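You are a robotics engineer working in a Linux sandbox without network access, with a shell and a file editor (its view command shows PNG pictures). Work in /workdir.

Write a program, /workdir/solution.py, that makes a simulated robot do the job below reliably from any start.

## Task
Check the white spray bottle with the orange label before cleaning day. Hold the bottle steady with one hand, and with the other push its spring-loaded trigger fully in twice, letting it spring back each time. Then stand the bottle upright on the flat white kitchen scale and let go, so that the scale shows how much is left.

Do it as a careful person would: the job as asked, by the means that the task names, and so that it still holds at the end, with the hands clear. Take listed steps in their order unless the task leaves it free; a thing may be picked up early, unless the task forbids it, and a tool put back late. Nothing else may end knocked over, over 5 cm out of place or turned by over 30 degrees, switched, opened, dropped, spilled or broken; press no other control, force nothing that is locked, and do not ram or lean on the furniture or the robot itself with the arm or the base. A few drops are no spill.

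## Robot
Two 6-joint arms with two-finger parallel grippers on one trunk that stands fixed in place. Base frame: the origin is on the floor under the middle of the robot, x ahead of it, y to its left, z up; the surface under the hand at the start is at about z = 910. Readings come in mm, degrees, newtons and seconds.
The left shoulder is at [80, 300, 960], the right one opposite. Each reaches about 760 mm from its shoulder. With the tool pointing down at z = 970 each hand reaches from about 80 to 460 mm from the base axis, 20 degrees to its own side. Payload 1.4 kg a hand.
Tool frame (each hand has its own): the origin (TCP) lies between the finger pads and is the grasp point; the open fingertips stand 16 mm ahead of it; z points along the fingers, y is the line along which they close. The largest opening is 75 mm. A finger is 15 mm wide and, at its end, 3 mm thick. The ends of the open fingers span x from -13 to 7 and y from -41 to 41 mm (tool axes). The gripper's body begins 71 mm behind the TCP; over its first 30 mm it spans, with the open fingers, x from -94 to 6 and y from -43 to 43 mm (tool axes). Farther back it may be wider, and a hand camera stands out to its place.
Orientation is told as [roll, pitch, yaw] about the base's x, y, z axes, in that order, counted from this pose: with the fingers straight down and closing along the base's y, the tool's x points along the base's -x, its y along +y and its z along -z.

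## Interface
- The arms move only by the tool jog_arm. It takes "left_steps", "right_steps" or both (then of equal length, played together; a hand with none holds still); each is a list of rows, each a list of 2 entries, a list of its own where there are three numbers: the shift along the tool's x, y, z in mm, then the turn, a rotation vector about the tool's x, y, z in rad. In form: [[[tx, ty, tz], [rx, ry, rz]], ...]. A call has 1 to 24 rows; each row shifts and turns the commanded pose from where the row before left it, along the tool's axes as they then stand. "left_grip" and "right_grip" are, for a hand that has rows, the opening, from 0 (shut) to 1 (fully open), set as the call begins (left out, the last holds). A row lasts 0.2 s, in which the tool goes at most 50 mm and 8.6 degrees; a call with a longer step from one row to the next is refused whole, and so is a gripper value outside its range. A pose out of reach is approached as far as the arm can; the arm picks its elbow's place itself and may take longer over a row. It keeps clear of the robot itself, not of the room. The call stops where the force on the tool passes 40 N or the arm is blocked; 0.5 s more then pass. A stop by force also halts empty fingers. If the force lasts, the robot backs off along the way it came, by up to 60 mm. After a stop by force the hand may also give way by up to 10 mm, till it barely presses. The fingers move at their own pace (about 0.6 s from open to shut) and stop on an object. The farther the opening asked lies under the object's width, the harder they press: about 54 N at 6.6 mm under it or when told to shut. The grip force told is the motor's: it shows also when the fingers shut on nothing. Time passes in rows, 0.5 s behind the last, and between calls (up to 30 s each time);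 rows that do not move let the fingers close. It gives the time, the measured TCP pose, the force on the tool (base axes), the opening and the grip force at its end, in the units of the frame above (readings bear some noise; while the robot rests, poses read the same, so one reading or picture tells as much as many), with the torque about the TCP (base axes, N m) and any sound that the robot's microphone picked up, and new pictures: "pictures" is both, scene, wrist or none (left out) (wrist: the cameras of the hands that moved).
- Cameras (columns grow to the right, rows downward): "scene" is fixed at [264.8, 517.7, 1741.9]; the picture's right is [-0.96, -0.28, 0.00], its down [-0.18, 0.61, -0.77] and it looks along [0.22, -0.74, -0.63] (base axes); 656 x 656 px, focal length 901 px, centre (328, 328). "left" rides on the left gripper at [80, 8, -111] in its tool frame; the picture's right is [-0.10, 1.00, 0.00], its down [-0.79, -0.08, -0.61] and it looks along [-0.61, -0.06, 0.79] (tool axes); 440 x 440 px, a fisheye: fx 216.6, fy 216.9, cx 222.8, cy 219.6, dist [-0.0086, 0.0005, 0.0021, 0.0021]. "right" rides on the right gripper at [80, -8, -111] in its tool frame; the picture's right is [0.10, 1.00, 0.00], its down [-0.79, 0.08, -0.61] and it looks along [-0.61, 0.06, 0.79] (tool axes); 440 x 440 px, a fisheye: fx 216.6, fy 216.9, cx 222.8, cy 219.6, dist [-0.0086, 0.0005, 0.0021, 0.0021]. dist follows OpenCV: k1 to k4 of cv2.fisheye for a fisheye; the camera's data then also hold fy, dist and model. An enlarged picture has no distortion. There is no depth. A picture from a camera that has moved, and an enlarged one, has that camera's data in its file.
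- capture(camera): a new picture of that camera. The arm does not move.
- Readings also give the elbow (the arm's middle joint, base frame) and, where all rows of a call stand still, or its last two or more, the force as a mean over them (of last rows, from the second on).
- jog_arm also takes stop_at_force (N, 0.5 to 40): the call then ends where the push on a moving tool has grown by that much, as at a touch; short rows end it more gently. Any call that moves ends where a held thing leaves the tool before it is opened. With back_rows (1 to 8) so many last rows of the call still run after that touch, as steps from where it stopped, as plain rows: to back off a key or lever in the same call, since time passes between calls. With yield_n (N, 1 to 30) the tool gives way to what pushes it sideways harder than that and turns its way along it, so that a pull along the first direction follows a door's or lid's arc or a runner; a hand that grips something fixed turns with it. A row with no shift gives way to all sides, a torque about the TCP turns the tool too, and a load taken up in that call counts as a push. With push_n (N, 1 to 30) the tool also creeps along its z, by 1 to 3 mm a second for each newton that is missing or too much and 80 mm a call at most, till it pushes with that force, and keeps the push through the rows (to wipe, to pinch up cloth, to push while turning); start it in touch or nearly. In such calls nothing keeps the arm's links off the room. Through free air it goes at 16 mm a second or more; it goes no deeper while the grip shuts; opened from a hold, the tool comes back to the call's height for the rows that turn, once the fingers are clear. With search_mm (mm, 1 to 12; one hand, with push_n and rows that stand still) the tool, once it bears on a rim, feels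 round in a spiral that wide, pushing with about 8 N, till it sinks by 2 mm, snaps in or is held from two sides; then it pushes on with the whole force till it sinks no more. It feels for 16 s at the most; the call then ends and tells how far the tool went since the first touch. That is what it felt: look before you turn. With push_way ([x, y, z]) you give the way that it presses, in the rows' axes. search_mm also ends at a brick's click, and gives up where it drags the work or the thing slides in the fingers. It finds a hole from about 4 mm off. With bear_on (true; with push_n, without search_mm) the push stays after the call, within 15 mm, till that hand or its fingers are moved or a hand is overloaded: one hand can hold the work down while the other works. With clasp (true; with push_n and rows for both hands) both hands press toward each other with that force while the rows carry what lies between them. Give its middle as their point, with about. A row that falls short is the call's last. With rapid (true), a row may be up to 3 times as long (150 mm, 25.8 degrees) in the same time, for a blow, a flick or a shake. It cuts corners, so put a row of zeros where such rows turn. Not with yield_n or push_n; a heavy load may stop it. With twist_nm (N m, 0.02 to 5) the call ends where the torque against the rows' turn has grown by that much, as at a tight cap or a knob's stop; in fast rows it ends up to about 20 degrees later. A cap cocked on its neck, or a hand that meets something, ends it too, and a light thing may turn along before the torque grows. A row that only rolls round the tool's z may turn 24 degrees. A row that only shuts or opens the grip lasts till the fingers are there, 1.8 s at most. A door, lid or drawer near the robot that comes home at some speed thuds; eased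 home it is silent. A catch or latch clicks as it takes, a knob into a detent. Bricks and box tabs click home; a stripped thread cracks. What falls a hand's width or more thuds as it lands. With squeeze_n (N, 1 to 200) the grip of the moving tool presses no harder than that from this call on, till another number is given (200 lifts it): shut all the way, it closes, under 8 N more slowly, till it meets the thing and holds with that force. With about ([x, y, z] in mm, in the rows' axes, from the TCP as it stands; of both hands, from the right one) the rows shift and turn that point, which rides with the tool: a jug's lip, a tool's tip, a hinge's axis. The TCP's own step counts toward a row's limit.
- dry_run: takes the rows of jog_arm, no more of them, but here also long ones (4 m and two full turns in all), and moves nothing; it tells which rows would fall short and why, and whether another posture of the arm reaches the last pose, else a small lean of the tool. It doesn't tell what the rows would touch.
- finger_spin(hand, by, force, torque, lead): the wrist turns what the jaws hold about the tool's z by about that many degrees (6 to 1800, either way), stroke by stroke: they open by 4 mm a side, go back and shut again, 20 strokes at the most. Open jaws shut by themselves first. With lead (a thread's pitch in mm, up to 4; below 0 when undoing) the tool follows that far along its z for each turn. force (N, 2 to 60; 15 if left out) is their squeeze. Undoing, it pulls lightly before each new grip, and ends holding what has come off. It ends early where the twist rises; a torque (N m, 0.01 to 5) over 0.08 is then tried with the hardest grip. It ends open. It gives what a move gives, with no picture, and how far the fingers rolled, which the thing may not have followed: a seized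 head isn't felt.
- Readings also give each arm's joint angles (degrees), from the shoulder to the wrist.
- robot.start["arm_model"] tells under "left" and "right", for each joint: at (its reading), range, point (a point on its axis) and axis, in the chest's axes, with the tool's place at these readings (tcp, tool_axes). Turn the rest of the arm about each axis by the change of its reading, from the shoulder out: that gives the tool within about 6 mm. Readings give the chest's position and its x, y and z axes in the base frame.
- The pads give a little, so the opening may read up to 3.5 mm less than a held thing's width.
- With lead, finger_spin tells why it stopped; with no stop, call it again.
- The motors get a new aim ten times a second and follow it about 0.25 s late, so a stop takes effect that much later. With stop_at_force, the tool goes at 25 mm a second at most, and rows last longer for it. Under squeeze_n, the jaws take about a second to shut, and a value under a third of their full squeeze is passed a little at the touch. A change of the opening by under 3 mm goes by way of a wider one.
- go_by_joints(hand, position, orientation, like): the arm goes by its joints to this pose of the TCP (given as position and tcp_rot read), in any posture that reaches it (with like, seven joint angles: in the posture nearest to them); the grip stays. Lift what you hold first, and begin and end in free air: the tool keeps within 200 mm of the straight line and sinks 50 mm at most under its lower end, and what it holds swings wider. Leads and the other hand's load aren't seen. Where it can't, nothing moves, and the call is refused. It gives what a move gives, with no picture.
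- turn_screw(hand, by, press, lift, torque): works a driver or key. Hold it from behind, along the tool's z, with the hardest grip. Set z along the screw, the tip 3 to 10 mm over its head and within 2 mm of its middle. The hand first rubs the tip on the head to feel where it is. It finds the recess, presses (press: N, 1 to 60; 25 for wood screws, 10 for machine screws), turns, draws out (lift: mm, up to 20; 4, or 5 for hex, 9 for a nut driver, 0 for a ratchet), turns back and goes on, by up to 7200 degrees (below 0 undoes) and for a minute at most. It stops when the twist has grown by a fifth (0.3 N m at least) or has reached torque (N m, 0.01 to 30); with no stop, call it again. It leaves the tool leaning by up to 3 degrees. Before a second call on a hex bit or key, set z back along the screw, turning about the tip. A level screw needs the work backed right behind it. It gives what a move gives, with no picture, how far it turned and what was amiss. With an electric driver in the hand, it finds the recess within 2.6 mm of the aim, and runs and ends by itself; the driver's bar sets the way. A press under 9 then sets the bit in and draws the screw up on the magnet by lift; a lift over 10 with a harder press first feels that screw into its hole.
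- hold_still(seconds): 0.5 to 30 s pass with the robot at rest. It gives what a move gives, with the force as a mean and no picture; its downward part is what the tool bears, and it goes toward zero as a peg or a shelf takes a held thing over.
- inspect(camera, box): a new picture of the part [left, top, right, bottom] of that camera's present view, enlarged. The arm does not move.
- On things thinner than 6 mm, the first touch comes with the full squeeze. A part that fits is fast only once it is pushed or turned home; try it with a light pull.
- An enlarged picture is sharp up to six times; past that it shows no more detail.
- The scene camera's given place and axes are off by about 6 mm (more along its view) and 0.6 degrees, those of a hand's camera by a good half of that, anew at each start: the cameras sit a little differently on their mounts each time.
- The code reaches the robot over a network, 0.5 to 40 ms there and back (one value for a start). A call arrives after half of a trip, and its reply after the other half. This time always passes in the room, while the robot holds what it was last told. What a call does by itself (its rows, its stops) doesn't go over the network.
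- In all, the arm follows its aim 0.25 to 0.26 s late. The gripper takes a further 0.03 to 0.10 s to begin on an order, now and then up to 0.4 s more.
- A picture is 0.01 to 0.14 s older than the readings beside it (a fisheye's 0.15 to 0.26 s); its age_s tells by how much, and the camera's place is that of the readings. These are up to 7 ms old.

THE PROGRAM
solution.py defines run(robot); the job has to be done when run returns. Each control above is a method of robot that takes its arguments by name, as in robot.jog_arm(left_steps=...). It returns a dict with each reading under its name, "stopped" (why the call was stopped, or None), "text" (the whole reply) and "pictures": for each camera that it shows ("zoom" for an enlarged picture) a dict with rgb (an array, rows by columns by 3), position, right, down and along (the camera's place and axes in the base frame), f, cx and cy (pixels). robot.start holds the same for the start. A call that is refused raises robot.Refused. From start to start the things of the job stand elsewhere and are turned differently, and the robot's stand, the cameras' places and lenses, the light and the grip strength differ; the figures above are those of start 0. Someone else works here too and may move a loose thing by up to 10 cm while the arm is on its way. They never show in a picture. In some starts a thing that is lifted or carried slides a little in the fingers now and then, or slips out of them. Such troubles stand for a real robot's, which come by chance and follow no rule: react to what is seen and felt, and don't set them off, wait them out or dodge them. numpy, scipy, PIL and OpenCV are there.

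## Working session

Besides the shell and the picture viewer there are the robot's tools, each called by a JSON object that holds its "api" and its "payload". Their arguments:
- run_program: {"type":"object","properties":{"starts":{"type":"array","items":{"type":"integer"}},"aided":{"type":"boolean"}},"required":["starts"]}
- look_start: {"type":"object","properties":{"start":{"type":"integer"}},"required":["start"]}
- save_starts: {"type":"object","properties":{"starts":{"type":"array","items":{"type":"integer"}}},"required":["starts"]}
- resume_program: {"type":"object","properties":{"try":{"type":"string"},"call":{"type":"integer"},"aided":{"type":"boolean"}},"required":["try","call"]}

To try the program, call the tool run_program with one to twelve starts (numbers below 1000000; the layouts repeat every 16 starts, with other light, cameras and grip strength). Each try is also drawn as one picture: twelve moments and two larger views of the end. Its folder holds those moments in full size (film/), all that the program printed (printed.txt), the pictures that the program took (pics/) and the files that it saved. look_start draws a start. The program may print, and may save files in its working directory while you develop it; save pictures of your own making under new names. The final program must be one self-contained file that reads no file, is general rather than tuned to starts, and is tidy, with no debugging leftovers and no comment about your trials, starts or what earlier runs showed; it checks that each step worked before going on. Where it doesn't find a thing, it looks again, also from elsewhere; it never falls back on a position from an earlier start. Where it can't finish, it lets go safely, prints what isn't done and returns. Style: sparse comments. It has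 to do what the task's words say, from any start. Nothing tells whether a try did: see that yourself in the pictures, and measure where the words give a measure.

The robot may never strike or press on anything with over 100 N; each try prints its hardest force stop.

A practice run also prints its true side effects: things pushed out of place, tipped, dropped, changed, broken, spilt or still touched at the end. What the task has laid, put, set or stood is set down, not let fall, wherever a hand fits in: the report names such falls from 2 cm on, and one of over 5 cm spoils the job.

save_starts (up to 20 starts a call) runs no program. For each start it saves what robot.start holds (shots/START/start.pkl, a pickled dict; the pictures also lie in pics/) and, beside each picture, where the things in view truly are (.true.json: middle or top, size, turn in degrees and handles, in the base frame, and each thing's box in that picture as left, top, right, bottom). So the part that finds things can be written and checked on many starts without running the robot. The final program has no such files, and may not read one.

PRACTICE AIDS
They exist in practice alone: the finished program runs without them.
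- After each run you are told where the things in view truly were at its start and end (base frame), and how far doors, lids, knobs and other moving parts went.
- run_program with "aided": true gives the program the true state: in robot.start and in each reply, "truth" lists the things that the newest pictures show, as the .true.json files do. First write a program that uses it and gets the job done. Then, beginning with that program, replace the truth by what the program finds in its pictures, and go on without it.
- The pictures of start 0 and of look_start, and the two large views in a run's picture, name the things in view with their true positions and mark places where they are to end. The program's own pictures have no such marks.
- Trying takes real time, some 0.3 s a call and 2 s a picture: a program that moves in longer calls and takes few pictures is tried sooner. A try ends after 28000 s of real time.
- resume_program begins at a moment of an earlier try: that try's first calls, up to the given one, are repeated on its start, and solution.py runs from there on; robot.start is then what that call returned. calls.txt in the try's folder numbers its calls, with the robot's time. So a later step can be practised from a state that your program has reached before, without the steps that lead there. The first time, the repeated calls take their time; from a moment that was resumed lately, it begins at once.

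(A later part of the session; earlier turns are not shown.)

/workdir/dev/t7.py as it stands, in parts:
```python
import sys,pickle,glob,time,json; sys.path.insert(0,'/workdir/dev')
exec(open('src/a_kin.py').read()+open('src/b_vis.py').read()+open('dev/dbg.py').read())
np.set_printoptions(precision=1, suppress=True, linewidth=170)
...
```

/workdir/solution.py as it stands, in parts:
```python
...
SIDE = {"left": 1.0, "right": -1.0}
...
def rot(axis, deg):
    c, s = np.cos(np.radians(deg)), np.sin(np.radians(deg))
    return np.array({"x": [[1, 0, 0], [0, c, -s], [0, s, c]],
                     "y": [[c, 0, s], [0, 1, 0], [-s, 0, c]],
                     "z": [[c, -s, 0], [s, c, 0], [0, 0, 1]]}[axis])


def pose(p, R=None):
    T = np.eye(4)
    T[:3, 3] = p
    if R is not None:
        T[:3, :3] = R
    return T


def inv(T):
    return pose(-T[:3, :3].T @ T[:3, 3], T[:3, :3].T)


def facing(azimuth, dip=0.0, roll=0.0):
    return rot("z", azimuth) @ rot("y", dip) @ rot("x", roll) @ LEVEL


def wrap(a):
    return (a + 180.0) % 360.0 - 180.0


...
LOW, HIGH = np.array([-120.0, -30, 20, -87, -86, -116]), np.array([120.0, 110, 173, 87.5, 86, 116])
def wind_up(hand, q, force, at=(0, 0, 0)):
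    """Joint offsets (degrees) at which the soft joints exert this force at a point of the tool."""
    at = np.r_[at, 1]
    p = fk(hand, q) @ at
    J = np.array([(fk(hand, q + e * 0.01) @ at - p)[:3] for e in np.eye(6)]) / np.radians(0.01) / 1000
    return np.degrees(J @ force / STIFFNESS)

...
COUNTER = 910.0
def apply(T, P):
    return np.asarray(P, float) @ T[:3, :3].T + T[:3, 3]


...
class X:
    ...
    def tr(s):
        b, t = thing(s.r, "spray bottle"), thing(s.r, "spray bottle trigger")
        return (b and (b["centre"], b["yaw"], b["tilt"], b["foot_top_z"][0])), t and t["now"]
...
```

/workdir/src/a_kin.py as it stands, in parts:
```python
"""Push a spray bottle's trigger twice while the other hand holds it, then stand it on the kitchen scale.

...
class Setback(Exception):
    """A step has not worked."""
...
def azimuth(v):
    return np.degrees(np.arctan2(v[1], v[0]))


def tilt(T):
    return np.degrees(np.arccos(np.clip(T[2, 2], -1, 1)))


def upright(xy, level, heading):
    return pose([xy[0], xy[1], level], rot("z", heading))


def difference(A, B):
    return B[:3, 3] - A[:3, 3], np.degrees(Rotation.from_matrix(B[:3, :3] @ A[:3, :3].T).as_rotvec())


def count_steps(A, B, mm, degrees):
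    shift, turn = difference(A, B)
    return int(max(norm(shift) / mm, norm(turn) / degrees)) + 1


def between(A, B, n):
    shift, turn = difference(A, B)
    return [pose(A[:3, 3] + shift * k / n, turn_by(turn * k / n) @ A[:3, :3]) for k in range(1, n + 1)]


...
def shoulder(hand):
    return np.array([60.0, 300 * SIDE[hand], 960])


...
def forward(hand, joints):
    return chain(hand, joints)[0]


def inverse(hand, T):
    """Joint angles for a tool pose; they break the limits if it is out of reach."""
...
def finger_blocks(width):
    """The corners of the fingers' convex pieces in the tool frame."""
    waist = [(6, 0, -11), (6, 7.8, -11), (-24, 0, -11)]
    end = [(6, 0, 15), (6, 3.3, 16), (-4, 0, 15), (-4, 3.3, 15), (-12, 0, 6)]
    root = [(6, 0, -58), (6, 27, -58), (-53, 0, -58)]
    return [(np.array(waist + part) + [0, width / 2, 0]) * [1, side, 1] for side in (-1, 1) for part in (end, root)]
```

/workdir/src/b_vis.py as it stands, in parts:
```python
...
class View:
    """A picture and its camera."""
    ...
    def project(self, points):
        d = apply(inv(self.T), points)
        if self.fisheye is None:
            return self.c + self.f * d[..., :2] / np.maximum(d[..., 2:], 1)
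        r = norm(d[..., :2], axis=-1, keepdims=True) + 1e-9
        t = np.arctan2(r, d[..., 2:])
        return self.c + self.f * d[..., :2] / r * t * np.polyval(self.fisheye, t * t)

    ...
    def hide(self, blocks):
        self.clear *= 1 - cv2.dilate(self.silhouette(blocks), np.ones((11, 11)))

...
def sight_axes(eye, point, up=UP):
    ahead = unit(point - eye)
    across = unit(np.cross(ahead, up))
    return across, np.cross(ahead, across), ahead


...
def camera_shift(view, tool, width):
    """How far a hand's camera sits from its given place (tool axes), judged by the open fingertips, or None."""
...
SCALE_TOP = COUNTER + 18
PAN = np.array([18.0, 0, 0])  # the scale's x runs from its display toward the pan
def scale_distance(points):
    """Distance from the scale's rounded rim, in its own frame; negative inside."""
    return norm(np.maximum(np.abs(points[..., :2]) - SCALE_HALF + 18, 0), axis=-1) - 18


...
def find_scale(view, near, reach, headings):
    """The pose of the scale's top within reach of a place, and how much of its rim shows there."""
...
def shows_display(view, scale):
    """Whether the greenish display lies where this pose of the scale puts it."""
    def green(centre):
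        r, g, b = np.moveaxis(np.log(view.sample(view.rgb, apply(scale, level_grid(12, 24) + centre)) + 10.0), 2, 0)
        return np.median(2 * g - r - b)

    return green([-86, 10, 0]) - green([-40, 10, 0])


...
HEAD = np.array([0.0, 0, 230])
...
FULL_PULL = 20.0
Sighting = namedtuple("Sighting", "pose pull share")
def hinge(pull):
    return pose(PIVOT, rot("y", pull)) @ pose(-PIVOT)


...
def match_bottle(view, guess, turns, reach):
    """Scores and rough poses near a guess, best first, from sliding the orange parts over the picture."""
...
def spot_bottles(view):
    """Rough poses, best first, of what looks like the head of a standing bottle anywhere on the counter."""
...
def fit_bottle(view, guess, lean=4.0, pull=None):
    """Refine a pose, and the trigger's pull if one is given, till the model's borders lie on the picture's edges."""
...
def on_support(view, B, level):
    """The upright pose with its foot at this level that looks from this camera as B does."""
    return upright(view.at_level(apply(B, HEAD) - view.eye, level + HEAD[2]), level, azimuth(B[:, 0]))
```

```bash
cd /workdir && python - <<'E'
s=open('src/b_vis.py').read()
s=s.replace("return green([-86, 10, 0]) - green([-40, 10, 0])\n","return green([-86, 10, 0]) - green([-40, 10, 0]) > 0.07\n")
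open('src/b_vis.py','w').write(s)
E
cat > src/c_arm.py <<'E'


# ---------------------------------------------------------------- moving and looking

class Arm:
    """Where one arm is, where it should be, and what must be commanded to get it there."""

    def __init__(self, hand, start):
        self.hand = hand
        self.read(start)
        self.restart()
        self.mount = inv(self.reading) @ View(start["pictures"][hand]).T
        self.camera_shift = None
        self.offsets = np.zeros(6)  # true joint angles less their readings
        self.drift = np.zeros(3)  # to the places that the scene camera gives
        self.sightings = []

    def read(self, reply):
        R = Rotation.from_euler("xyz", reply[self.hand + "_tcp_rot"], degrees=True).as_matrix()
        self.reading = pose(reply[self.hand + "_position"], R @ TOOL_DOWN)
        self.joints = inverse(self.hand, self.reading)
        self.width = reply[self.hand + "_gripper_width"]

    def restart(self):
        self.sent, self.goal = self.reading, self.joints
        self.force, self.lead, self.trim = np.zeros(3), np.zeros(6), np.zeros(6)

    def place(self, joints):
        return pose(self.drift) @ forward(self.hand, joints + self.offsets)

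    def joints_for(self, T):
        return inverse(self.hand, pose(-self.drift) @ T) - self.offsets

    @property
    def tool(self):
        return self.place(self.joints)

    @property
    def aim(self):
        return self.place(self.goal)

    def strain(self, T, force=(0, 0, 0)):
        """A cost that passes 1 where a joint comes within about 12 degrees of its limit."""
        joints = self.joints_for(T)
        both = np.array([joints, joints + wind_up(self.hand, joints, force)])
        margin = np.minimum(both - LOW, HIGH - both).min(0) / [1, 1, 2.5, 1, 1, 1]
        return np.exp((12 - margin) / 5).sum()

    def calibrate(self, in_tool, level):
        """Learn the joints' offsets from sightings of the bottle standing upright at a known level."""
        self.sightings.append((self.joints, in_tool, level))

        def misfit(offsets):
            out = list(offsets / [1.3, 1.3, 1.3, 2.5, 2.5, 2.5])
            for joints, seen, z in self.sightings:
                B = forward(self.hand, joints + offsets) @ seen
                out += [(apply(B, HEAD)[2] - HEAD[2] - z) / 2, B[0, 2] / 0.015, B[1, 2] / 0.015]
            return out

        self.offsets = least_squares(misfit, self.offsets, loss="soft_l1", f_scale=2).x

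    def line(self, T, mm=15, degrees=4):
        return [self.joints_for(P) for P in between(self.aim, T, count_steps(self.aim, T, mm, degrees))]

    def commands(self, path, force=None):
        """Poses to command for a path of joint angles, along which the exerted force changes to a new value."""
        forces = np.linspace(self.force, self.force if force is None else force, len(path) + 1)[1:]
        out = []
        for joints, self.force in zip(path, forces):
            self.lead = np.clip(self.lead + 2 * (joints - self.goal), -FRICTION, FRICTION)
            self.goal = joints
            wound = joints + wind_up(self.hand, joints, self.force) + self.lead + self.trim
            out.append(forward(self.hand, np.clip(wound, LOW, HIGH)))
        return out

    def row_to(self, T):
        step, self.sent = inv(self.sent) @ T, T
        return [step[:3, 3].tolist(), Rotation.from_matrix(step[:3, :3]).as_rotvec().tolist()]


class Rig:
    """The robot's arms and cameras."""

    def __init__(self, robot):
        self.robot = robot
        self.arms = self.left, self.right = Arm("left", robot.start), Arm("right", robot.start)

    def other(self, arm):
        return self.right if arm is self.left else self.left

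    def send(self, commands, rest=0, **options):
        """Play lists of commanded poses, one for each arm that moves."""
        rows = {arm: [] for arm in commands}
        for poses in zip(*commands.values()):
            n = max(count_steps(arm.sent, T, 45, 8) for arm, T in zip(commands, poses))
            for arm, T in zip(commands, poses):
                rows[arm] += [arm.row_to(P) for P in between(arm.sent, T, n)]
        rows = {arm.hand + "_steps": steps + [[[0, 0, 0], [0, 0, 0]]] * rest for arm, steps in rows.items()}
        for i in range(0, max(map(len, rows.values())), 24):
            reply = self.robot.jog_arm(**{key: steps[i:i + 24] for key, steps in rows.items()}, **options)
            for arm in self.arms:
                arm.read(reply)
            trace_move(self, commands, reply)  #DBG
            if reply["stopped"]:
                for arm in commands:
                    arm.restart()
                raise Setback(f"a move was stopped ({reply['stopped']})")

    def move(self, arm, path, force=None, rest=0, grip=None):
        options = {} if grip is None else {arm.hand + "_grip": grip}
        self.send({arm: arm.commands(path, force)}, rest, **options)

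    def swing(self, arm, T, grip=None):
        """Go through free air by the joints."""
        joints = np.clip(arm.joints_for(T), LOW, HIGH)
        n = max(int(np.abs(joints - arm.goal).max() / 6) + 1, count_steps(arm.aim, T, 30, 6))
        arm.trim = np.zeros(6)
        self.move(arm, np.linspace(arm.goal, joints, n + 1)[1:], np.zeros(3), 2, grip)
        if np.abs(arm.goal - arm.joints).max() > 2.5:
            arm.restart()
            self.move(arm, [joints], rest=2)

    def settle(self, arm, tolerance=1.5):
        """Work off what friction has left of a move."""
        for _ in range(5):
            if norm(difference(arm.tool, arm.aim)[0]) < tolerance:
                return
            miss = arm.goal - arm.joints
            arm.lead = np.clip(arm.lead + 0.5 * miss, -FRICTION, FRICTION)
            arm.trim = np.clip(arm.trim + 0.5 * miss, -2, 2)
            self.move(arm, [arm.goal], rest=1)

    def set_grip(self, arm, opening):
        self.move(arm, [arm.goal], rest=4, grip=opening)

    def overview(self):
        return View(self.robot.capture(camera="scene")["pictures"]["scene"])

    def zoom(self, centre, half, arm=None):
        """An enlarged picture of the room around a point, from a hand's camera or else the scene camera."""
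        camera = arm.hand if arm else "scene"
        whole = View(self.robot.start["pictures"][camera])
        if arm:
            base = arm.tool @ pose(np.zeros(3) if arm.camera_shift is None else arm.camera_shift)
            whole.T = base @ arm.mount
        across, down, _ = sight_axes(whole.eye, centre)
        px = whole.project(centre + half * np.array([across, -across, down, -down]))
        size = np.array(whole.rgb.shape[1::-1])
        side = np.clip(np.ptp(px, axis=0).max(), 24, size.min())
        corner = np.clip(px.mean(0) - side / 2, 0, size - side)
        reply = self.robot.inspect(camera=camera, box=[int(v) for v in (*corner, *(corner + side))])
        view = View(reply["pictures"]["zoom"])
        if arm:
            arm.read(reply)
            view.T = base @ inv(arm.reading) @ view.T
        trace_zoom(self, view, reply)  #DBG
        return view
E
cat > src/d_job.py <<'E'


# ---------------------------------------------------------------- the job

STANDOFF = 130.0
NECK = np.array([0.0, 0, 189])
TRIGGER_FACE = np.array([45.4, 0, 214])
FINGERTIP = np.array([-4.0, 0, 15])
PUSH = np.array([-0.96, 0, 0.27])  # square to the trigger's face at half its travel
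PUSH_FORCES = (15, 19, 23, 27)


def park_pose(arm):
    return pose([370, 300 * SIDE[arm.hand], 1100], facing(0, 10))


def hand_pose(point, heading, gap, on_tool):
    """The tool, nearly level, with one of its points a gap short of a point in the room."""
    R = facing(heading, -10 * (1 - gap / STANDOFF))
    return pose(point - gap * facing(heading)[:, 2] - R @ on_tool, R)


def grip_pose(B, angle, gap=0.0):
    """The neck between the pads; at angle 0 the hand comes from behind the bottle, at 180 from the nozzle."""
    return hand_pose(apply(B, NECK), azimuth(B[:, 0]) + angle, gap, [0, 0, 0])


def push_pose(B, angle, gap=0.0, pull=0.0):
    return hand_pose(apply(B @ hinge(pull), TRIGGER_FACE), azimuth(B[:, 0]) + angle, gap, FINGERTIP)


def cheapest(options):
    return min(options, key=lambda option: option[0])


class Job(Rig):
    def __init__(self, robot):
        super().__init__(robot)
        self.scale = None
        self.holder = None
        self.held = None  # the bottle in the holder's tool frame
        self.weight = 6.0
        self.pushes = 0
        self.weighed = False

    # Finding things

    def locate_scale(self):
        view = self.overview()
        rough, _ = find_scale(view, (600, -50), (250, 450), range(-90, 90, 6))
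        scale, share = find_scale(view, rough[:2, 3], (20, 20), azimuth(rough[:, 0]) + np.arange(-4, 5, 2))
        trace("scale", scale[:2, 3], round(azimuth(scale[:, 0])), round(share, 2))  #DBG
        if share < 0.45:
            return False
        turned = scale @ pose([0, 0, 0], rot("z", 180))
        self.scale = turned if shows_display(view, turned) and not shows_display(view, scale) else scale
        return True

    def level_under(self, B):
        on_scale = scale_distance(apply(inv(self.scale), B[:3, 3])) < 0
        return SCALE_TOP if on_scale else COUNTER

    def scene_look(self, guess, level=None):
        """The upright bottle near a guess as the scene camera sees it, or None."""
        view = self.zoom(apply(guess, HEAD), 85)
        score, B = match_bottle(view, guess, range(-180, 180, 10), 50)[0]
        B, _, share = fit_bottle(view, B, lean=1.5)
        trace_fit("scene", view, score, share, B)  #DBG
        if score < 0.7 or share < 0.5 or tilt(B) > 8:
            return None
        return on_support(view, B, self.level_under(B) if level is None else level)

    def locate_bottle(self):
        for guess in spot_bottles(self.overview())[:4]:
            B = self.scene_look(guess)
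            if B is not None:
                return B
        return None

    def survey(self):
        """Find the scale and the standing bottle."""
        if self.locate_scale():
            B = self.locate_bottle()
            if B is not None:
                return B
        raise Setback("the scale or the standing bottle was not found")

    def hand_look(self, arm, guess, reach=0, pull=None):
        """The bottle as a hand's camera sees it, searched for within reach of a guess."""
        view = self.zoom(apply(guess, 200 * UP), 75 + reach / 2, arm)
        view.hide([apply(arm.tool, block) for block in finger_blocks(arm.width)])
        seen = Sighting(guess, 0, 0) if reach else fit_bottle(view, guess, pull=pull)
        score = 0  #DBG
        if seen.share < 0.75:
            for score, B in match_bottle(view, guess, (-20, -10, 0, 10, 20), max(reach, 30))[:3]:
                if score > 0.4:
                    seen = max(seen, fit_bottle(view, B, pull=pull), key=lambda s: s.share)
        trace_fit(arm.hand, view, score, seen.share, seen.pose, seen.pull, arm)  #DBG
        if seen.share < 0.55:
            raise Setback("the bottle is not where it was")
        return seen

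    def look_standing(self, arm, guess, reach=0):
        level = guess[2, 3]
        seen = self.hand_look(arm, guess, reach).pose
        if tilt(seen) > (6 if arm.sightings else 14):
            raise Setback("the bottle does not stand upright")
        in_tool = inv(arm.tool) @ seen
        arm.calibrate(in_tool, level)
        return arm.tool @ in_tool

    def calibrate_camera(self, arm):
        for dip in (10, -5, 25):
            if arm.camera_shift is None:
                self.swing(arm, pose(park_pose(arm)[:3, 3], facing(0, dip)), grip=1)
                arm.camera_shift = camera_shift(self.zoom(arm.tool[:3, 3], 75, arm), arm.tool, arm.width)
                trace("camera", arm.hand, arm.camera_shift)  #DBG

    # Planning

    def best_grip(self, arm, B, front):
        """The cost and angle of the easiest grip on the neck, from the nozzle's side or from behind."""
        side = SIDE[arm.hand]
        angles = [(180 + a, a / 9) for a in range(-20, 21, 5)] if front else \
            [(side * a, (a - 15) / 25) for a in range(-15, 46, 5)]
        return cheapest((odd ** 2 + arm.strain(grip_pose(B, a), 8 * UP) + arm.strain(grip_pose(B, a, STANDOFF)), a)
                        for a, odd in angles)

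    def best_push(self, arm, B):
        force = 20 * B[:3, :3] @ PUSH
        return cheapest((((a - 180) / 14) ** 2 + arm.strain(push_pose(B, a), force) + arm.strain(push_pose(B, a, 80)), a)
                        for a in range(155, 206, 5))

    def work_place(self, front):
        """Where the held bottle should stand for the other hand to grip it (front) or else to push its trigger."""
        arm, other = self.holder, self.other(self.holder)

        def cost(B):
            force = 8 * UP if front else -20 * B[:3, :3] @ PUSH
            theirs = self.best_grip(other, B, False) if front else self.best_push(other, B)
            return arm.strain(B @ inv(self.held), force) + theirs[0]

        here = self.bottle
        options = [(cost(here) - 1.5, None)]
        for x in (520, 560):
            for y in range(-60, 181, 40):
                if scale_distance(apply(inv(self.scale), [x, y, 0])) > 85:
                    for heading in range(90, 131, 10):
                        B = upright((x, y), COUNTER, -SIDE[arm.hand] * heading * (-1 if front else 1))
                        options.append((cost(B) + norm(B[:2, 3] - here[:2, 3]) / 300, B))
        trace("work", options[0][0], cheapest(options)[0])  #DBG
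        return cheapest(options)[1]

    # Handling the bottle

    @property
    def bottle(self):
        return self.holder.tool @ self.held

    def park(self, arm):
        if arm.aim[2, 3] < 990:
            self.move(arm, arm.line(pose((1000 - arm.aim[2, 3]) * UP) @ arm.aim, 30))
        self.swing(arm, park_pose(arm), grip=1)

    def withdraw(self, arm, distance):
        heading = azimuth(arm.aim[:, 2])
        self.move(arm, arm.line(pose(arm.aim[:3, 3] - distance * facing(heading)[:, 2], facing(heading, -3))), np.zeros(3))
        self.park(arm)

    def grasp(self, arm, start, angle):
        level = start[2, 3]
        self.swing(arm, grip_pose(start, angle, STANDOFF), grip=1)
        B = self.look_standing(arm, start, 70)
        for gap in (65, 0, 0, 0):
            self.move(arm, arm.line(grip_pose(B, angle, gap)), rest=2)
            self.settle(arm, 3 if gap else 1.5)
            B = self.look_standing(arm, upright(apply(B, HEAD), level, azimuth(B[:, 0])))
            if norm(apply(inv(arm.tool) @ B, NECK)) < 2.5:
                break
        self.holder, self.held = arm, inv(arm.tool) @ B
        self.set_grip(arm, 0)
        self.check_hold()
        seen = self.scene_look(start, level)
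        drift = apply(start if seen is None else seen, HEAD) - apply(self.bottle, HEAD)
        arm.drift = arm.drift + drift * [1, 1, 0]
        trace("drift", arm.drift, "offsets", arm.offsets)  #DBG

    def check_hold(self):
        arm = self.holder
        if not 22 < arm.width < 40:
            raise Setback("the bottle's neck is not between the fingers")
        self.held = inv(arm.tool) @ self.hand_look(arm, self.bottle).pose

    def bear(self, tolerance):
        """Adjust the upward force till the hand hangs at the height that it should."""
        arm = self.holder
        for _ in range(8):
            low = arm.aim[2, 3] - arm.tool[2, 3]
            if abs(low) < tolerance:
                break
            give = arm.place(arm.goal + wind_up(arm.hand, arm.goal, UP))[2, 3] - arm.aim[2, 3]
            self.weight = np.clip(self.weight + 0.8 * low / give, 1, 14)
            self.move(arm, [arm.goal] * 2, self.weight * UP)

    def lift(self, height):
        arm, B = self.holder, self.bottle
        self.move(arm, [arm.goal] * 5, self.weight * UP)
        self.move(arm, arm.line(upright(apply(B, NECK), height, azimuth(B[:, 0])) @ inv(self.held), 6, 2))
        self.bear(4)
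        self.check_hold()

    def carry(self, target):
        """Bring the held bottle over a target, just clear of the counter and the scale."""
        arm, B = self.holder, self.bottle
        way = apply(inv(self.scale), np.linspace(B[:3, 3], target[:3, 3], 20))
        height = (SCALE_TOP if scale_distance(way).min() < 75 else COUNTER) + 18
        self.lift(height)
        A, Z = (upright(apply(T, NECK), height, azimuth(T[:, 0])) for T in (B, target))
        for P in between(A, Z, count_steps(A, Z, 70, 30)):
            self.move(arm, arm.line(P @ inv(self.held), 10, 4), rest=1)
            self.bear(5)
            self.check_hold()
        self.settle(arm, 4)

    def set_down(self):
        arm, B = self.holder, self.bottle
        level = self.level_under(B)
        self.move(arm, arm.line(upright(apply(B, NECK), level, azimuth(B[:, 0])) @ inv(self.held), 4, 1))
        arm.lead, arm.trim = np.zeros(6), np.zeros(6)
        self.move(arm, [arm.goal] * 8, np.zeros(3), rest=1)
        self.check_hold()
        if abs(self.bottle[2, 3] - level) > 9 or tilt(self.bottle) > 6:
            raise Setback("the bottle has not come to stand flat")

    def release(self):
        arm = self.holder
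        self.set_grip(arm, 0.5)
        self.set_grip(arm, 1)
        self.holder = None
        self.withdraw(arm, 110)

    # The steps of the job

    def hold_for_pushing(self):
        """Get the bottle into one hand, gripped from behind, with its trigger toward the other hand."""
        for _ in range(3):
            B = self.survey()
            options = []
            for arm in self.arms:
                for front in (False, True):
                    cost, angle = self.best_grip(arm, B, front)
                    options.append((cost + 4 * front + 0.7 * ((arm is self.right) == front), arm, front, angle))
            trace("grips", [(round(c, 1), a.hand, f, g) for c, a, f, g in options])  #DBG
            _, arm, front, angle = cheapest(options)
            self.grasp(arm, B, angle)
            self.locate_scale()
            target = self.work_place(front)
            if target is not None:
                self.carry(target)
                self.set_down()
            if not front:
                return
            self.release()
        raise Setback("the bottle could not be turned to be held from behind")

    def press(self, pusher, B, angle, force, gap=0.0, pull=0.0):
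        """Move the fingertips along the trigger's way while both arms build up or shed opposite forces."""
        push = force * B[:3, :3] @ PUSH
        path = [pusher.joints_for(T) for T in between(pusher.aim, push_pose(B, angle, gap, pull), 8)]
        self.send({pusher: pusher.commands(path, push),
                   self.holder: self.holder.commands([self.holder.goal] * 8, -push * [1.08, 1.08, 1])}, rest=2)

    def work_trigger(self):
        self.hold_for_pushing()
        pusher, B = self.other(self.holder), self.bottle
        _, angle = self.best_push(pusher, B)
        self.swing(pusher, push_pose(B, angle, 80), grip=0)
        B = self.look_standing(pusher, upright(B[:2, 3], self.level_under(B), azimuth(B[:, 0])), 70)
        self.move(pusher, pusher.line(push_pose(B, angle, 30)), rest=2)
        B = self.hand_look(pusher, B).pose
        for _ in range(2):
            for _ in range(4):
                self.move(pusher, pusher.line(push_pose(B, angle, 5), 8), rest=2)
                self.settle(pusher, 1.2)
                B = self.hand_look(pusher, B).pose
                if norm(difference(pusher.tool, push_pose(B, angle, 5))[0]) < 2:
                    break
            self.move(pusher, pusher.line(push_pose(B, angle), 3))
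            for force in (8, 12) + PUSH_FORCES:
                self.press(pusher, B, angle, force, pull=FULL_PULL)
                seen = self.hand_look(pusher, B, pull=15)
            self.press(pusher, B, angle, 0)
            self.move(pusher, pusher.line(push_pose(B, angle, 12), 6), rest=2)
            seen = self.hand_look(pusher, B, pull=0)
            B = seen.pose
            self.pushes += 1
        self.withdraw(pusher, 60)

    def weigh(self):
        arm = self.right
        if self.holder is self.left:
            self.release()
        if self.holder is None:
            B = self.survey()
            self.grasp(arm, B, cheapest(self.best_grip(arm, B, front) for front in (False, True))[1])
        self.check_hold()
        self.locate_scale()
        pan = apply(self.scale, PAN)
        heading = azimuth(pan - shoulder(arm.hand)) + 20 + azimuth(self.bottle[:, 0]) - azimuth(arm.tool[:, 2])
        self.carry(upright(pan, SCALE_TOP, heading))
        self.locate_scale()
        self.scene_look(self.bottle, self.bottle[2, 3])
        self.set_down()
        self.release()
        B = self.survey()
        trace("on pan", apply(inv(self.scale), B[:3, 3]) - PAN)  #DBG


def run(robot):
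    job = Job(robot)
    try:
        for arm in job.arms:
            job.park(arm)
            job.calibrate_camera(arm)
        job.work_trigger()
        job.weigh()
    except Setback as why:
        print(why)
    finally:  #DBG
        trace_end(job)  #DBG
E
cat > src/z_dbg.py <<'E'


import pickle, sys
np.set_printoptions(precision=1, suppress=True, linewidth=220)
LOG, IMS, FITS, LAST = [], [], [], {}
def trace(*a):
    LOG.append(" ".join(str(x) for x in a))
def truth_text(reply=None):
    if reply and reply.get("truth"):
        LAST.update({t["name"]: t for t in reply["truth"]})
    b, t, s = (LAST.get(n) for n in ("spray bottle", "spray bottle trigger", "kitchen scale"))
    return f"| T {b['centre']} phi {wrap(b['yaw'] + 180):.0f} tilt {b['tilt']} foot {b['foot_top_z'][0]:.0f} pull {t and t['now']} sc {s and s['centre'][:2]}" if b else ""
def callers():
    f, out = sys._getframe(2), []
    while f and f.f_code.co_name != "run":
        out.append(f.f_code.co_name); f = f.f_back
    return "<".join([n for n in out if n not in ("send", "move")][:2])
def trace_move(rig, commands, reply):
    LAST["n"] = LAST.get("n", 0) + 1
    text = ""
    for arm in commands:
        d, w = difference(arm.aim, arm.tool)
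        text += f" {arm.hand[0]} {arm.tool[:3, 3].round()} az {azimuth(arm.tool[:, 2]):.0f} e{d}{w} ff{arm.force} F{np.array(reply[arm.hand + '_contact_force']).round()} w{arm.width}"
    trace(f"{reply['time_s']:.1f}", callers(), text, truth_text(reply))
    extra = [l for l in reply["text"].splitlines() if not l.startswith(("time_s", "left_", "right_", "chest", "truth", "left joints", "right joints"))]
    if extra or reply["stopped"]: trace("  !!", reply["stopped"], extra)
def trace_zoom(rig, view, reply):
    truth_text(reply)
def trace_fit(cam, v, score, share, B, pull=0, arm=None):
    rel = f"neck{apply(inv(arm.tool) @ B, NECK)} tip{apply(inv(B) @ arm.tool, FINGERTIP)}" if arm else ""
    trace(f"   #{len(IMS)} {cam} {callers()} score {score:.2f} share {share:.2f} head{apply(B, HEAD)} phi {azimuth(B[:, 0]):.1f} tilt {tilt(B):.1f} pull {pull:.1f}", rel, truth_text() if not arm else "")
    FITS.append(dict(cam=cam, jpg=cv2.imencode(".png", v.rgb)[1], T=v.T, f=v.f, c=v.c, B=B, pull=pull, share=share, tool=arm and arm.tool, width=arm and arm.width, truth=dict(LAST), who=callers()))
    k = 330 / v.rgb.shape[1]
    im = cv2.resize(v.rgb[..., ::-1], (330, 330), interpolation=cv2.INTER_AREA)
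    if hasattr(v, "dbg"):
        for p, g in zip(v.project(v.dbg[0]) * k - .5, v.dbg[1]):
            cv2.circle(im, tuple(int(q) for q in p.round()), 0 if g else 1, (0, 255, 0) if g else (255, 0, 255), -1)
    cv2.putText(im, f"#{len(IMS)} {cam} {share:.2f} {pull:.1f}", (2, 14), 0, .5, (255, 0, 0), 2)
    IMS.append(im)
def trace_end(job):
    open("trace.txt", "w").write("\n".join(LOG) + "\n")
    pickle.dump(FITS, open("fits.pkl", "wb"))
    for n in range(0, len(IMS), 24):
        ims = IMS[n:n + 24]; ims = ims + [ims[0] * 0] * (-len(ims) % 6)
        cv2.imwrite(f"sheet{n // 24}.jpg", np.vstack([np.hstack(ims[i:i + 6]) for i in range(0, len(ims), 6)]))
E
cat > build.sh <<'E'
#!/bin/bash
# ./build.sh -> debug build; ./build.sh final -> tidy build
cd /workdir
if [ "$1" = final ]; then cat src/[a-d]_*.py | grep -v '#DBG' > solution.py; else cat src/*.py > solution.py; fi
python -c "import ast;exec(open('solution.py').read())" && wc -l solution.py
E
chmod +x build.sh; ./build.sh
```

```text
1003 solution.py
```

{"api": "run_program", "payload": {"starts": [6,3], "aided": true}}

```text
start 6: the program crashed; ended at 5 s after 3 calls; force stops 0; side effects: none; picture: runs/008_start6/film.png
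truly, at the start (base frame, mm): spray bottle middle [548.0, 89.0, 1045.0], turned -55.0 degrees; spray bottle trigger middle [526.0, 119.0, 1135.0], turned to -0.0 degrees (shut 0.0, open 20.0); kitchen scale pan top [528.0, -98.0, 928.0], turned -90.0 degrees; kitchen scale tare button middle [424.0, -153.0, 929.0], slid to -0.0 (shut 0.0, open 2.0); kitchen scale middle [510.0, -98.0, 919.0], turned -90.0 degrees; laundry detergent middle [810.0, -330.0, 1051.0], turned -98.0 degrees; washing machine program dial middle [384.0, -137.0, 776.0], turned to 0.0 degrees (shut 0.0, open 315.0); lid middle [810.0, -330.0, 1176.0], turned -98.0 degrees; washing machine soap drawer middle [475.0, 44.0, 770.0], slid to 0.0 (shut 0.0, open 200.0)
truly, at the end (base frame, mm): spray bottle middle [548.0, 89.0, 1045.0], turned -55.0 degrees; spray bottle trigger middle [526.0, 119.0, 1135.0], turned to -0.0 degrees (shut 0.0, open 20.0); kitchen scale pan top [528.0, -98.0, 928.0], turned -90.0 degrees; kitchen scale tare button middle [424.0, -153.0, 929.0], slid to -0.0 (shut 0.0, open 2.0); kitchen scale middle [510.0, -98.0, 919.0], turned -90.0 degrees; laundry detergent middle [810.0, -330.0, 1051.0], turned -98.0 degrees; washing machine program dial middle [384.0, -137.0, 776.0], turned to 0.0 degrees (shut 0.0, open 315.0); washing machine soap drawer middle [475.0, 44.0, 770.0], slid to 0.0 (shut 0.0, open 200.0); lid middle [810.0, -330.0, 1176.0], turned -98.0 degrees; measuring jug middle [750.0, 72.0, 982.0], turned -120.0 degrees
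truly, parts that move: spray bottle trigger turns from 0 (shut) to 20 (open) degrees: -0 at the start, -0 to -0 on the way, -0 at the end; kitchen scale tare button slides from 0 (shut) to 2 (open) mm: -0 at the start, -0 to -0 on the way, -0 at the end; washing machine program dial turns from 0 (shut) to 315 (open) degrees: 0 at the start, 0 to 0 on the way, 0 at the end; washing machine soap drawer slides from 0 (shut) to 200 (open) mm: 0 at the start, 0 to 0 on the way, 0 at the end
Traceback (most recent call last):
  File "solution.py", line 952, in run
    job.calibrate_camera(arm)
    ~~~~~~~~~~~~~~~~~~~~^^^^^
  File "solution.py", line 744, in calibrate_camera
    arm.camera_shift = camera_shift(self.zoom(arm.tool[:3, 3], 75, arm), arm.tool, arm.width)
                                    ~~~~~~~~~^^^^^^^^^^^^^^^^^^^^^^^^^^
  File "solution.py", line 625, in zoom
    arm.read(reply)
    ~~~~~~~~^^^^^^^
  File "solution.py", line 490, in read
    R = Rotation.from_euler("xyz", reply[self.hand + "_tcp_rot"], degrees=True).as_matrix()
                                   ~~~~~^^^^^^^^^^^^^^^^^^^^^^^^
KeyError: 'left_tcp_rot'

start 3: the program crashed; ended at 5 s after 3 calls; force stops 0; side effects: none; picture: runs/008_start3/film.png
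truly, at the start (base frame, mm): spray bottle middle [581.0, -15.0, 1045.0], turned 77.0 degrees; spray bottle trigger middle [573.0, -51.0, 1135.0], turned to -0.0 degrees (shut 0.0, open 20.0); kitchen scale pan top [528.0, -234.0, 928.0], turned -90.0 degrees; kitchen scale tare button middle [424.0, -289.0, 929.0], slid to -0.0 (shut 0.0, open 2.0); kitchen scale middle [510.0, -234.0, 919.0], turned -90.0 degrees; laundry detergent middle [810.0, -330.0, 1051.0], turned -98.0 degrees; washing machine program dial middle [384.0, -137.0, 776.0], turned to 0.0 degrees (shut 0.0, open 315.0); lid middle [810.0, -330.0, 1176.0], turned -98.0 degrees; measuring jug middle [750.0, -65.0, 982.0], turned -120.0 degrees; washing machine soap drawer middle [475.0, 44.0, 770.0], slid to 0.0 (shut 0.0, open 200.0)
truly, at the end (base frame, mm): spray bottle middle [581.0, -15.0, 1045.0], turned 77.0 degrees; spray bottle trigger middle [573.0, -51.0, 1135.0], turned to -0.0 degrees (shut 0.0, open 20.0); kitchen scale pan top [528.0, -234.0, 928.0], turned -90.0 degrees; kitchen scale tare button middle [424.0, -289.0, 929.0], slid to -0.0 (shut 0.0, open 2.0); kitchen scale middle [510.0, -234.0, 919.0], turned -90.0 degrees; laundry detergent middle [810.0, -330.0, 1051.0], turned -98.0 degrees; washing machine program dial middle [384.0, -137.0, 776.0], turned to 0.0 degrees (shut 0.0, open 315.0); lid middle [810.0, -330.0, 1176.0], turned -98.0 degrees; measuring jug middle [750.0, -65.0, 982.0], turned -120.0 degrees; washing machine soap drawer middle [475.0, 44.0, 770.0], slid to 0.0 (shut 0.0, open 200.0)
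truly, parts that move: spray bottle trigger turns from 0 (shut) to 20 (open) degrees: -0 at the start, -0 to -0 on the way, -0 at the end; kitchen scale tare button slides from 0 (shut) to 2 (open) mm: -0 at the start, -0 to -0 on the way, -0 at the end; washing machine program dial turns from 0 (shut) to 315 (open) degrees: 0 at the start, 0 to 0 on the way, 0 at the end; washing machine soap drawer slides from 0 (shut) to 200 (open) mm: 0 at the start, 0 to 0 on the way, 0 at the end
Traceback (most recent call last):
  File "solution.py", line 952, in run
    job.calibrate_camera(arm)
    ~~~~~~~~~~~~~~~~~~~~^^^^^
  File "solution.py", line 744, in calibrate_camera
    arm.camera_shift = camera_shift(self.zoom(arm.tool[:3, 3], 75, arm), arm.tool, arm.width)
                                    ~~~~~~~~~^^^^^^^^^^^^^^^^^^^^^^^^^^
  File "solution.py", line 625, in zoom
    arm.read(reply)
    ~~~~~~~~^^^^^^^
  File "solution.py", line 490, in read
    R = Rotation.from_euler("xyz", reply[self.hand + "_tcp_rot"], degrees=True).as_matrix()
                                   ~~~~~^^^^^^^^^^^^^^^^^^^^^^^^
KeyError: 'left_tcp_rot'
```

```bash
cd /workdir && python - <<'E'
s=open('src/c_arm.py').read()
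s=s.replace("            arm.read(reply)\n            view.T","            view.T")
open('src/c_arm.py','w').write(s)
E
./build.sh
```

```text
1002 solution.py
```

{"api": "run_program", "payload": {"starts": [6], "aided": true}}

```text
start 6: the program ran to its end; ended at 27 s after 23 calls; force stops 0; side effects: spray is still touched; picture: runs/009_start6/film.png
truly, at the start (base frame, mm): spray bottle middle [548.0, 89.0, 1045.0], turned -55.0 degrees; spray bottle trigger middle [526.0, 119.0, 1135.0], turned to -0.0 degrees (shut 0.0, open 20.0); kitchen scale pan top [528.0, -98.0, 928.0], turned -90.0 degrees; kitchen scale tare button middle [424.0, -153.0, 929.0], slid to -0.0 (shut 0.0, open 2.0); kitchen scale middle [510.0, -98.0, 919.0], turned -90.0 degrees; laundry detergent middle [810.0, -330.0, 1051.0], turned -98.0 degrees; washing machine program dial middle [384.0, -137.0, 776.0], turned to 0.0 degrees (shut 0.0, open 315.0); lid middle [810.0, -330.0, 1176.0], turned -98.0 degrees; washing machine soap drawer middle [475.0, 44.0, 770.0], slid to 0.0 (shut 0.0, open 200.0)
truly, at the end (base frame, mm): spray bottle middle [547.0, 89.0, 1045.0], turned -55.0 degrees; spray bottle trigger middle [526.0, 119.0, 1135.0], turned to -0.0 degrees (shut 0.0, open 20.0); kitchen scale pan top [528.0, -98.0, 928.0], turned -90.0 degrees; measuring jug middle [750.0, 72.0, 982.0], turned -120.0 degrees; kitchen scale middle [510.0, -98.0, 919.0], turned -90.0 degrees; kitchen scale tare button middle [424.0, -153.0, 929.0], slid to -0.0 (shut 0.0, open 2.0); washing machine soap drawer middle [475.0, 44.0, 770.0], slid to 0.0 (shut 0.0, open 200.0); washer inlet tap middle [873.0, -50.0, 1227.0], turned to 90.0 degrees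 (shut 0.0, open 90.0); bare soap bar middle [850.0, 252.0, 924.0], turned -180.0 degrees; washer mains rocker middle [927.0, 120.0, 1193.0], turned to 7.0 degrees (shut -7.0, open 7.0); washing machine program dial middle [384.0, -137.0, 776.0], turned to 0.0 degrees (shut 0.0, open 315.0)
truly, parts that move: spray bottle trigger turns from 0 (shut) to 20 (open) degrees: -0 at the start, -0 to -0 on the way, -0 at the end; kitchen scale tare button slides from 0 (shut) to 2 (open) mm: -0 at the start, -0 to -0 on the way, -0 at the end; washing machine program dial turns from 0 (shut) to 315 (open) degrees: 0 at the start, 0 to 0 on the way, 0 at the end; washing machine soap drawer slides from 0 (shut) to 200 (open) mm: 0 at the start, 0 to 0 on the way, 0 at the end; washer inlet tap turns from 0 (shut) to 90 (open) degrees: 90 at the start, 90 to 90 on the way, 90 at the end; washer mains rocker turns from -7 (shut) to 7 (open) degrees: 7 at the start, 7 to 7 on the way, 7 at the end
the bottle is not where it was
```

```bash
cd /workdir && cat runs/009_start6/trace.txt | cut -c1-330
```

```text
3.8 swing<park  l [ 397.  300. 1016.] az -0 e[-0.3 -0.2 -1.5][-0.3  0.3 -0.2] ff[0. 0. 0.] F[ 0.  1. -0.] w74.9 | T [548.0, 89.0, 1045.0] phi 125 tilt 0 foot 910 pull -0.0 sc [510.0, -98.0]
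5.3 swing<calibrate_camera  l [ 396.  300. 1016.] az -0 e[-0.3 -0.5 -1.5][-0.3  0.3 -0.3] ff[0. 0. 0.] F[2. 0. 1.] w74.9 | T [548.0, 89.0, 1045.0] phi 125 tilt 0 foot 910 pull -0.0 sc [510.0, -98.0]
camera left [-2.5 -0.   7.1]
8.7 swing<park  r [ 398. -299. 1016.] az 1 e[ 0.8  1.3 -2. ][0.4 0.6 0.3] ff[0. 0. 0.] F[ 2. -0.  1.] w74.8 | T [548.0, 89.0, 1045.0] phi 125 tilt 0 foot 910 pull -0.0 sc [510.0, -98.0]
10.2 swing<calibrate_camera  r [ 397. -299. 1016.] az 1 e[ 0.7  1.3 -2. ][0.4 0.6 0.3] ff[0. 0. 0.] F[ 2. -0.  1.] w74.8 | T [548.0, 89.0, 1045.0] phi 125 tilt 0 foot 910 pull -0.0 sc [510.0, -98.0]
camera right [-7.1  1.6  9. ]
scale [516. -94.] 0 0.82
   #0 scene scene_look<locate_bottle score 0.96 share 0.96 head[ 552.9   92.2 1142.3] phi 125.0 tilt 0.3 pull 0.0  | T [548.0, 89.0, 1045.0] phi 125 tilt 0 foot 910 pull -0.0 sc [510.0, -98.0]
grips [(np.float64(1124771394.9), 'left', False, 0), (np.float64(4.5), 'left', True, 180), (np.float64(1.9), 'right', False, -45), (np.float64(968546812.5), 'right', True, 200)]
15.3 swing<grasp  r [ 531.  -38. 1097.] az 80 e[-1.2  0.3 -1.7][-0.   0.9  0.1] ff[0. 0. 0.] F[-4. -2.  0.] w74.8 | T [548.0, 89.0, 1045.0] phi 125 tilt 0 foot 910 pull -0.0 sc [510.0, -98.0]
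   #1 right hand_look<look_standing score 0.92 share 0.90 head[ 557.6   83.2 1132.1] phi 125.0 tilt 3.2 pull -0.0 neck[  5.7  -2.8 124.1] tip[-74.9  79.3 198.9] 
17.4 grasp<hold_for_pushing  r [ 546.   19. 1097.] az 80 e[ 0.1 -0.1 -1.8][-0.1  0.2  0. ] ff[0. 0. 0.] F[-4. -2. -1.] w74.8 | T [548.0, 89.0, 1045.0] phi 125 tilt 0 foot 910 pull -0.0 sc [510.0, -98.0]
   #2 right hand_look<look_standing score 0.00 share 0.97 head[ 559.4   82.9 1140. ] phi 125.1 tilt 0.6 pull 0.0 neck[ 3.8 -2.3 65.3] tip[-34.3  37.5 192.9] 
19.5 grasp<hold_for_pushing  r [ 557.   84. 1098.] az 80 e[-0.4  0.4 -0.4][ 0.1  0.2 -0.2] ff[0. 0. 0.] F[-5. -3. -0.] w74.8 | T [548.0, 89.0, 1045.0] phi 125 tilt 0 foot 910 pull -0.0 sc [510.0, -98.0]
   #3 right hand_look<look_standing score 0.00 share 0.94 head[ 559.4   84.1 1140.9] phi 125.6 tilt 0.3 pull -0.0 neck[-1.3 -1.9  1.2] tip[ 10.6  -8.1 194. ] 
20.8 grasp<hold_for_pushing  r [ 558.   85. 1100.] az 81 e[-0.8  0.4  0.1][0.1 0.3 0. ] ff[0. 0. 0.] F[-5. -1.  0.] w74.8 | T [548.0, 89.0, 1045.0] phi 125 tilt 0 foot 910 pull -0.0 sc [510.0, -98.0]
   #4 right hand_look<look_standing score 0.00 share 0.93 head[ 558.3   84.4 1140.7] phi 126.0 tilt 0.2 pull -0.0 neck[-0.2 -0.8 -0.3] tip[ 10.8  -9.6 195.4] 
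22.9 set_grip<grasp  r [ 558.   85. 1099.] az 81 e[-0.2  0.6 -0.6][ 0.   0.6 -0.3] ff[0. 0. 0.] F[-4. -2.  0.] w29.7 | T [547.0, 89.0, 1045.0] phi 125 tilt 0 foot 910 pull -0.0 sc [510.0, -98.0]
   #5 right hand_look<check_hold score 0.00 share 0.88 head[ 557.8   84.7 1140.1] phi 126.4 tilt 0.2 pull -0.0 neck[-0.6 -0.2 -0.4] tip[ 10.3 -10.3 195. ] 
   #6 scene scene_look<grasp score 0.99 share 0.94 head[ 552.3   92.8 1142.7] phi 125.0 tilt 0.2 pull 0.0  | T [547.0, 89.0, 1045.0] phi 125 tilt 0 foot 910 pull -0.0 sc [510.0, -98.0]
drift [-2.8  4.9  0. ] offsets [-0.  -0.4 -0.4 -0.1  1.  -2.2]
scale [516. -94.] 0 0.7
work -0.45462454736819313 -0.45462454736819313
27.2 swing<work_trigger  l [ 472.  203. 1116.] az -54 e[-0.3  0.3 -3.1][ 0.1  0.6 -0.1] ff[0. 0. 0.] F[-4. -1. -0.] w0.0 | T [547.0, 89.0, 1045.0] phi 125 tilt 0 foot 910 pull -0.0 sc [510.0, -98.0]
   #7 left hand_look<look_standing score 0.80 share 0.46 head[ 529.3   87.2 1160.8] phi 128.1 tilt 8.7 pull -0.0 neck[  3.2 -18.8 121.9] tip[105.6 -21.2 174.2] 
```

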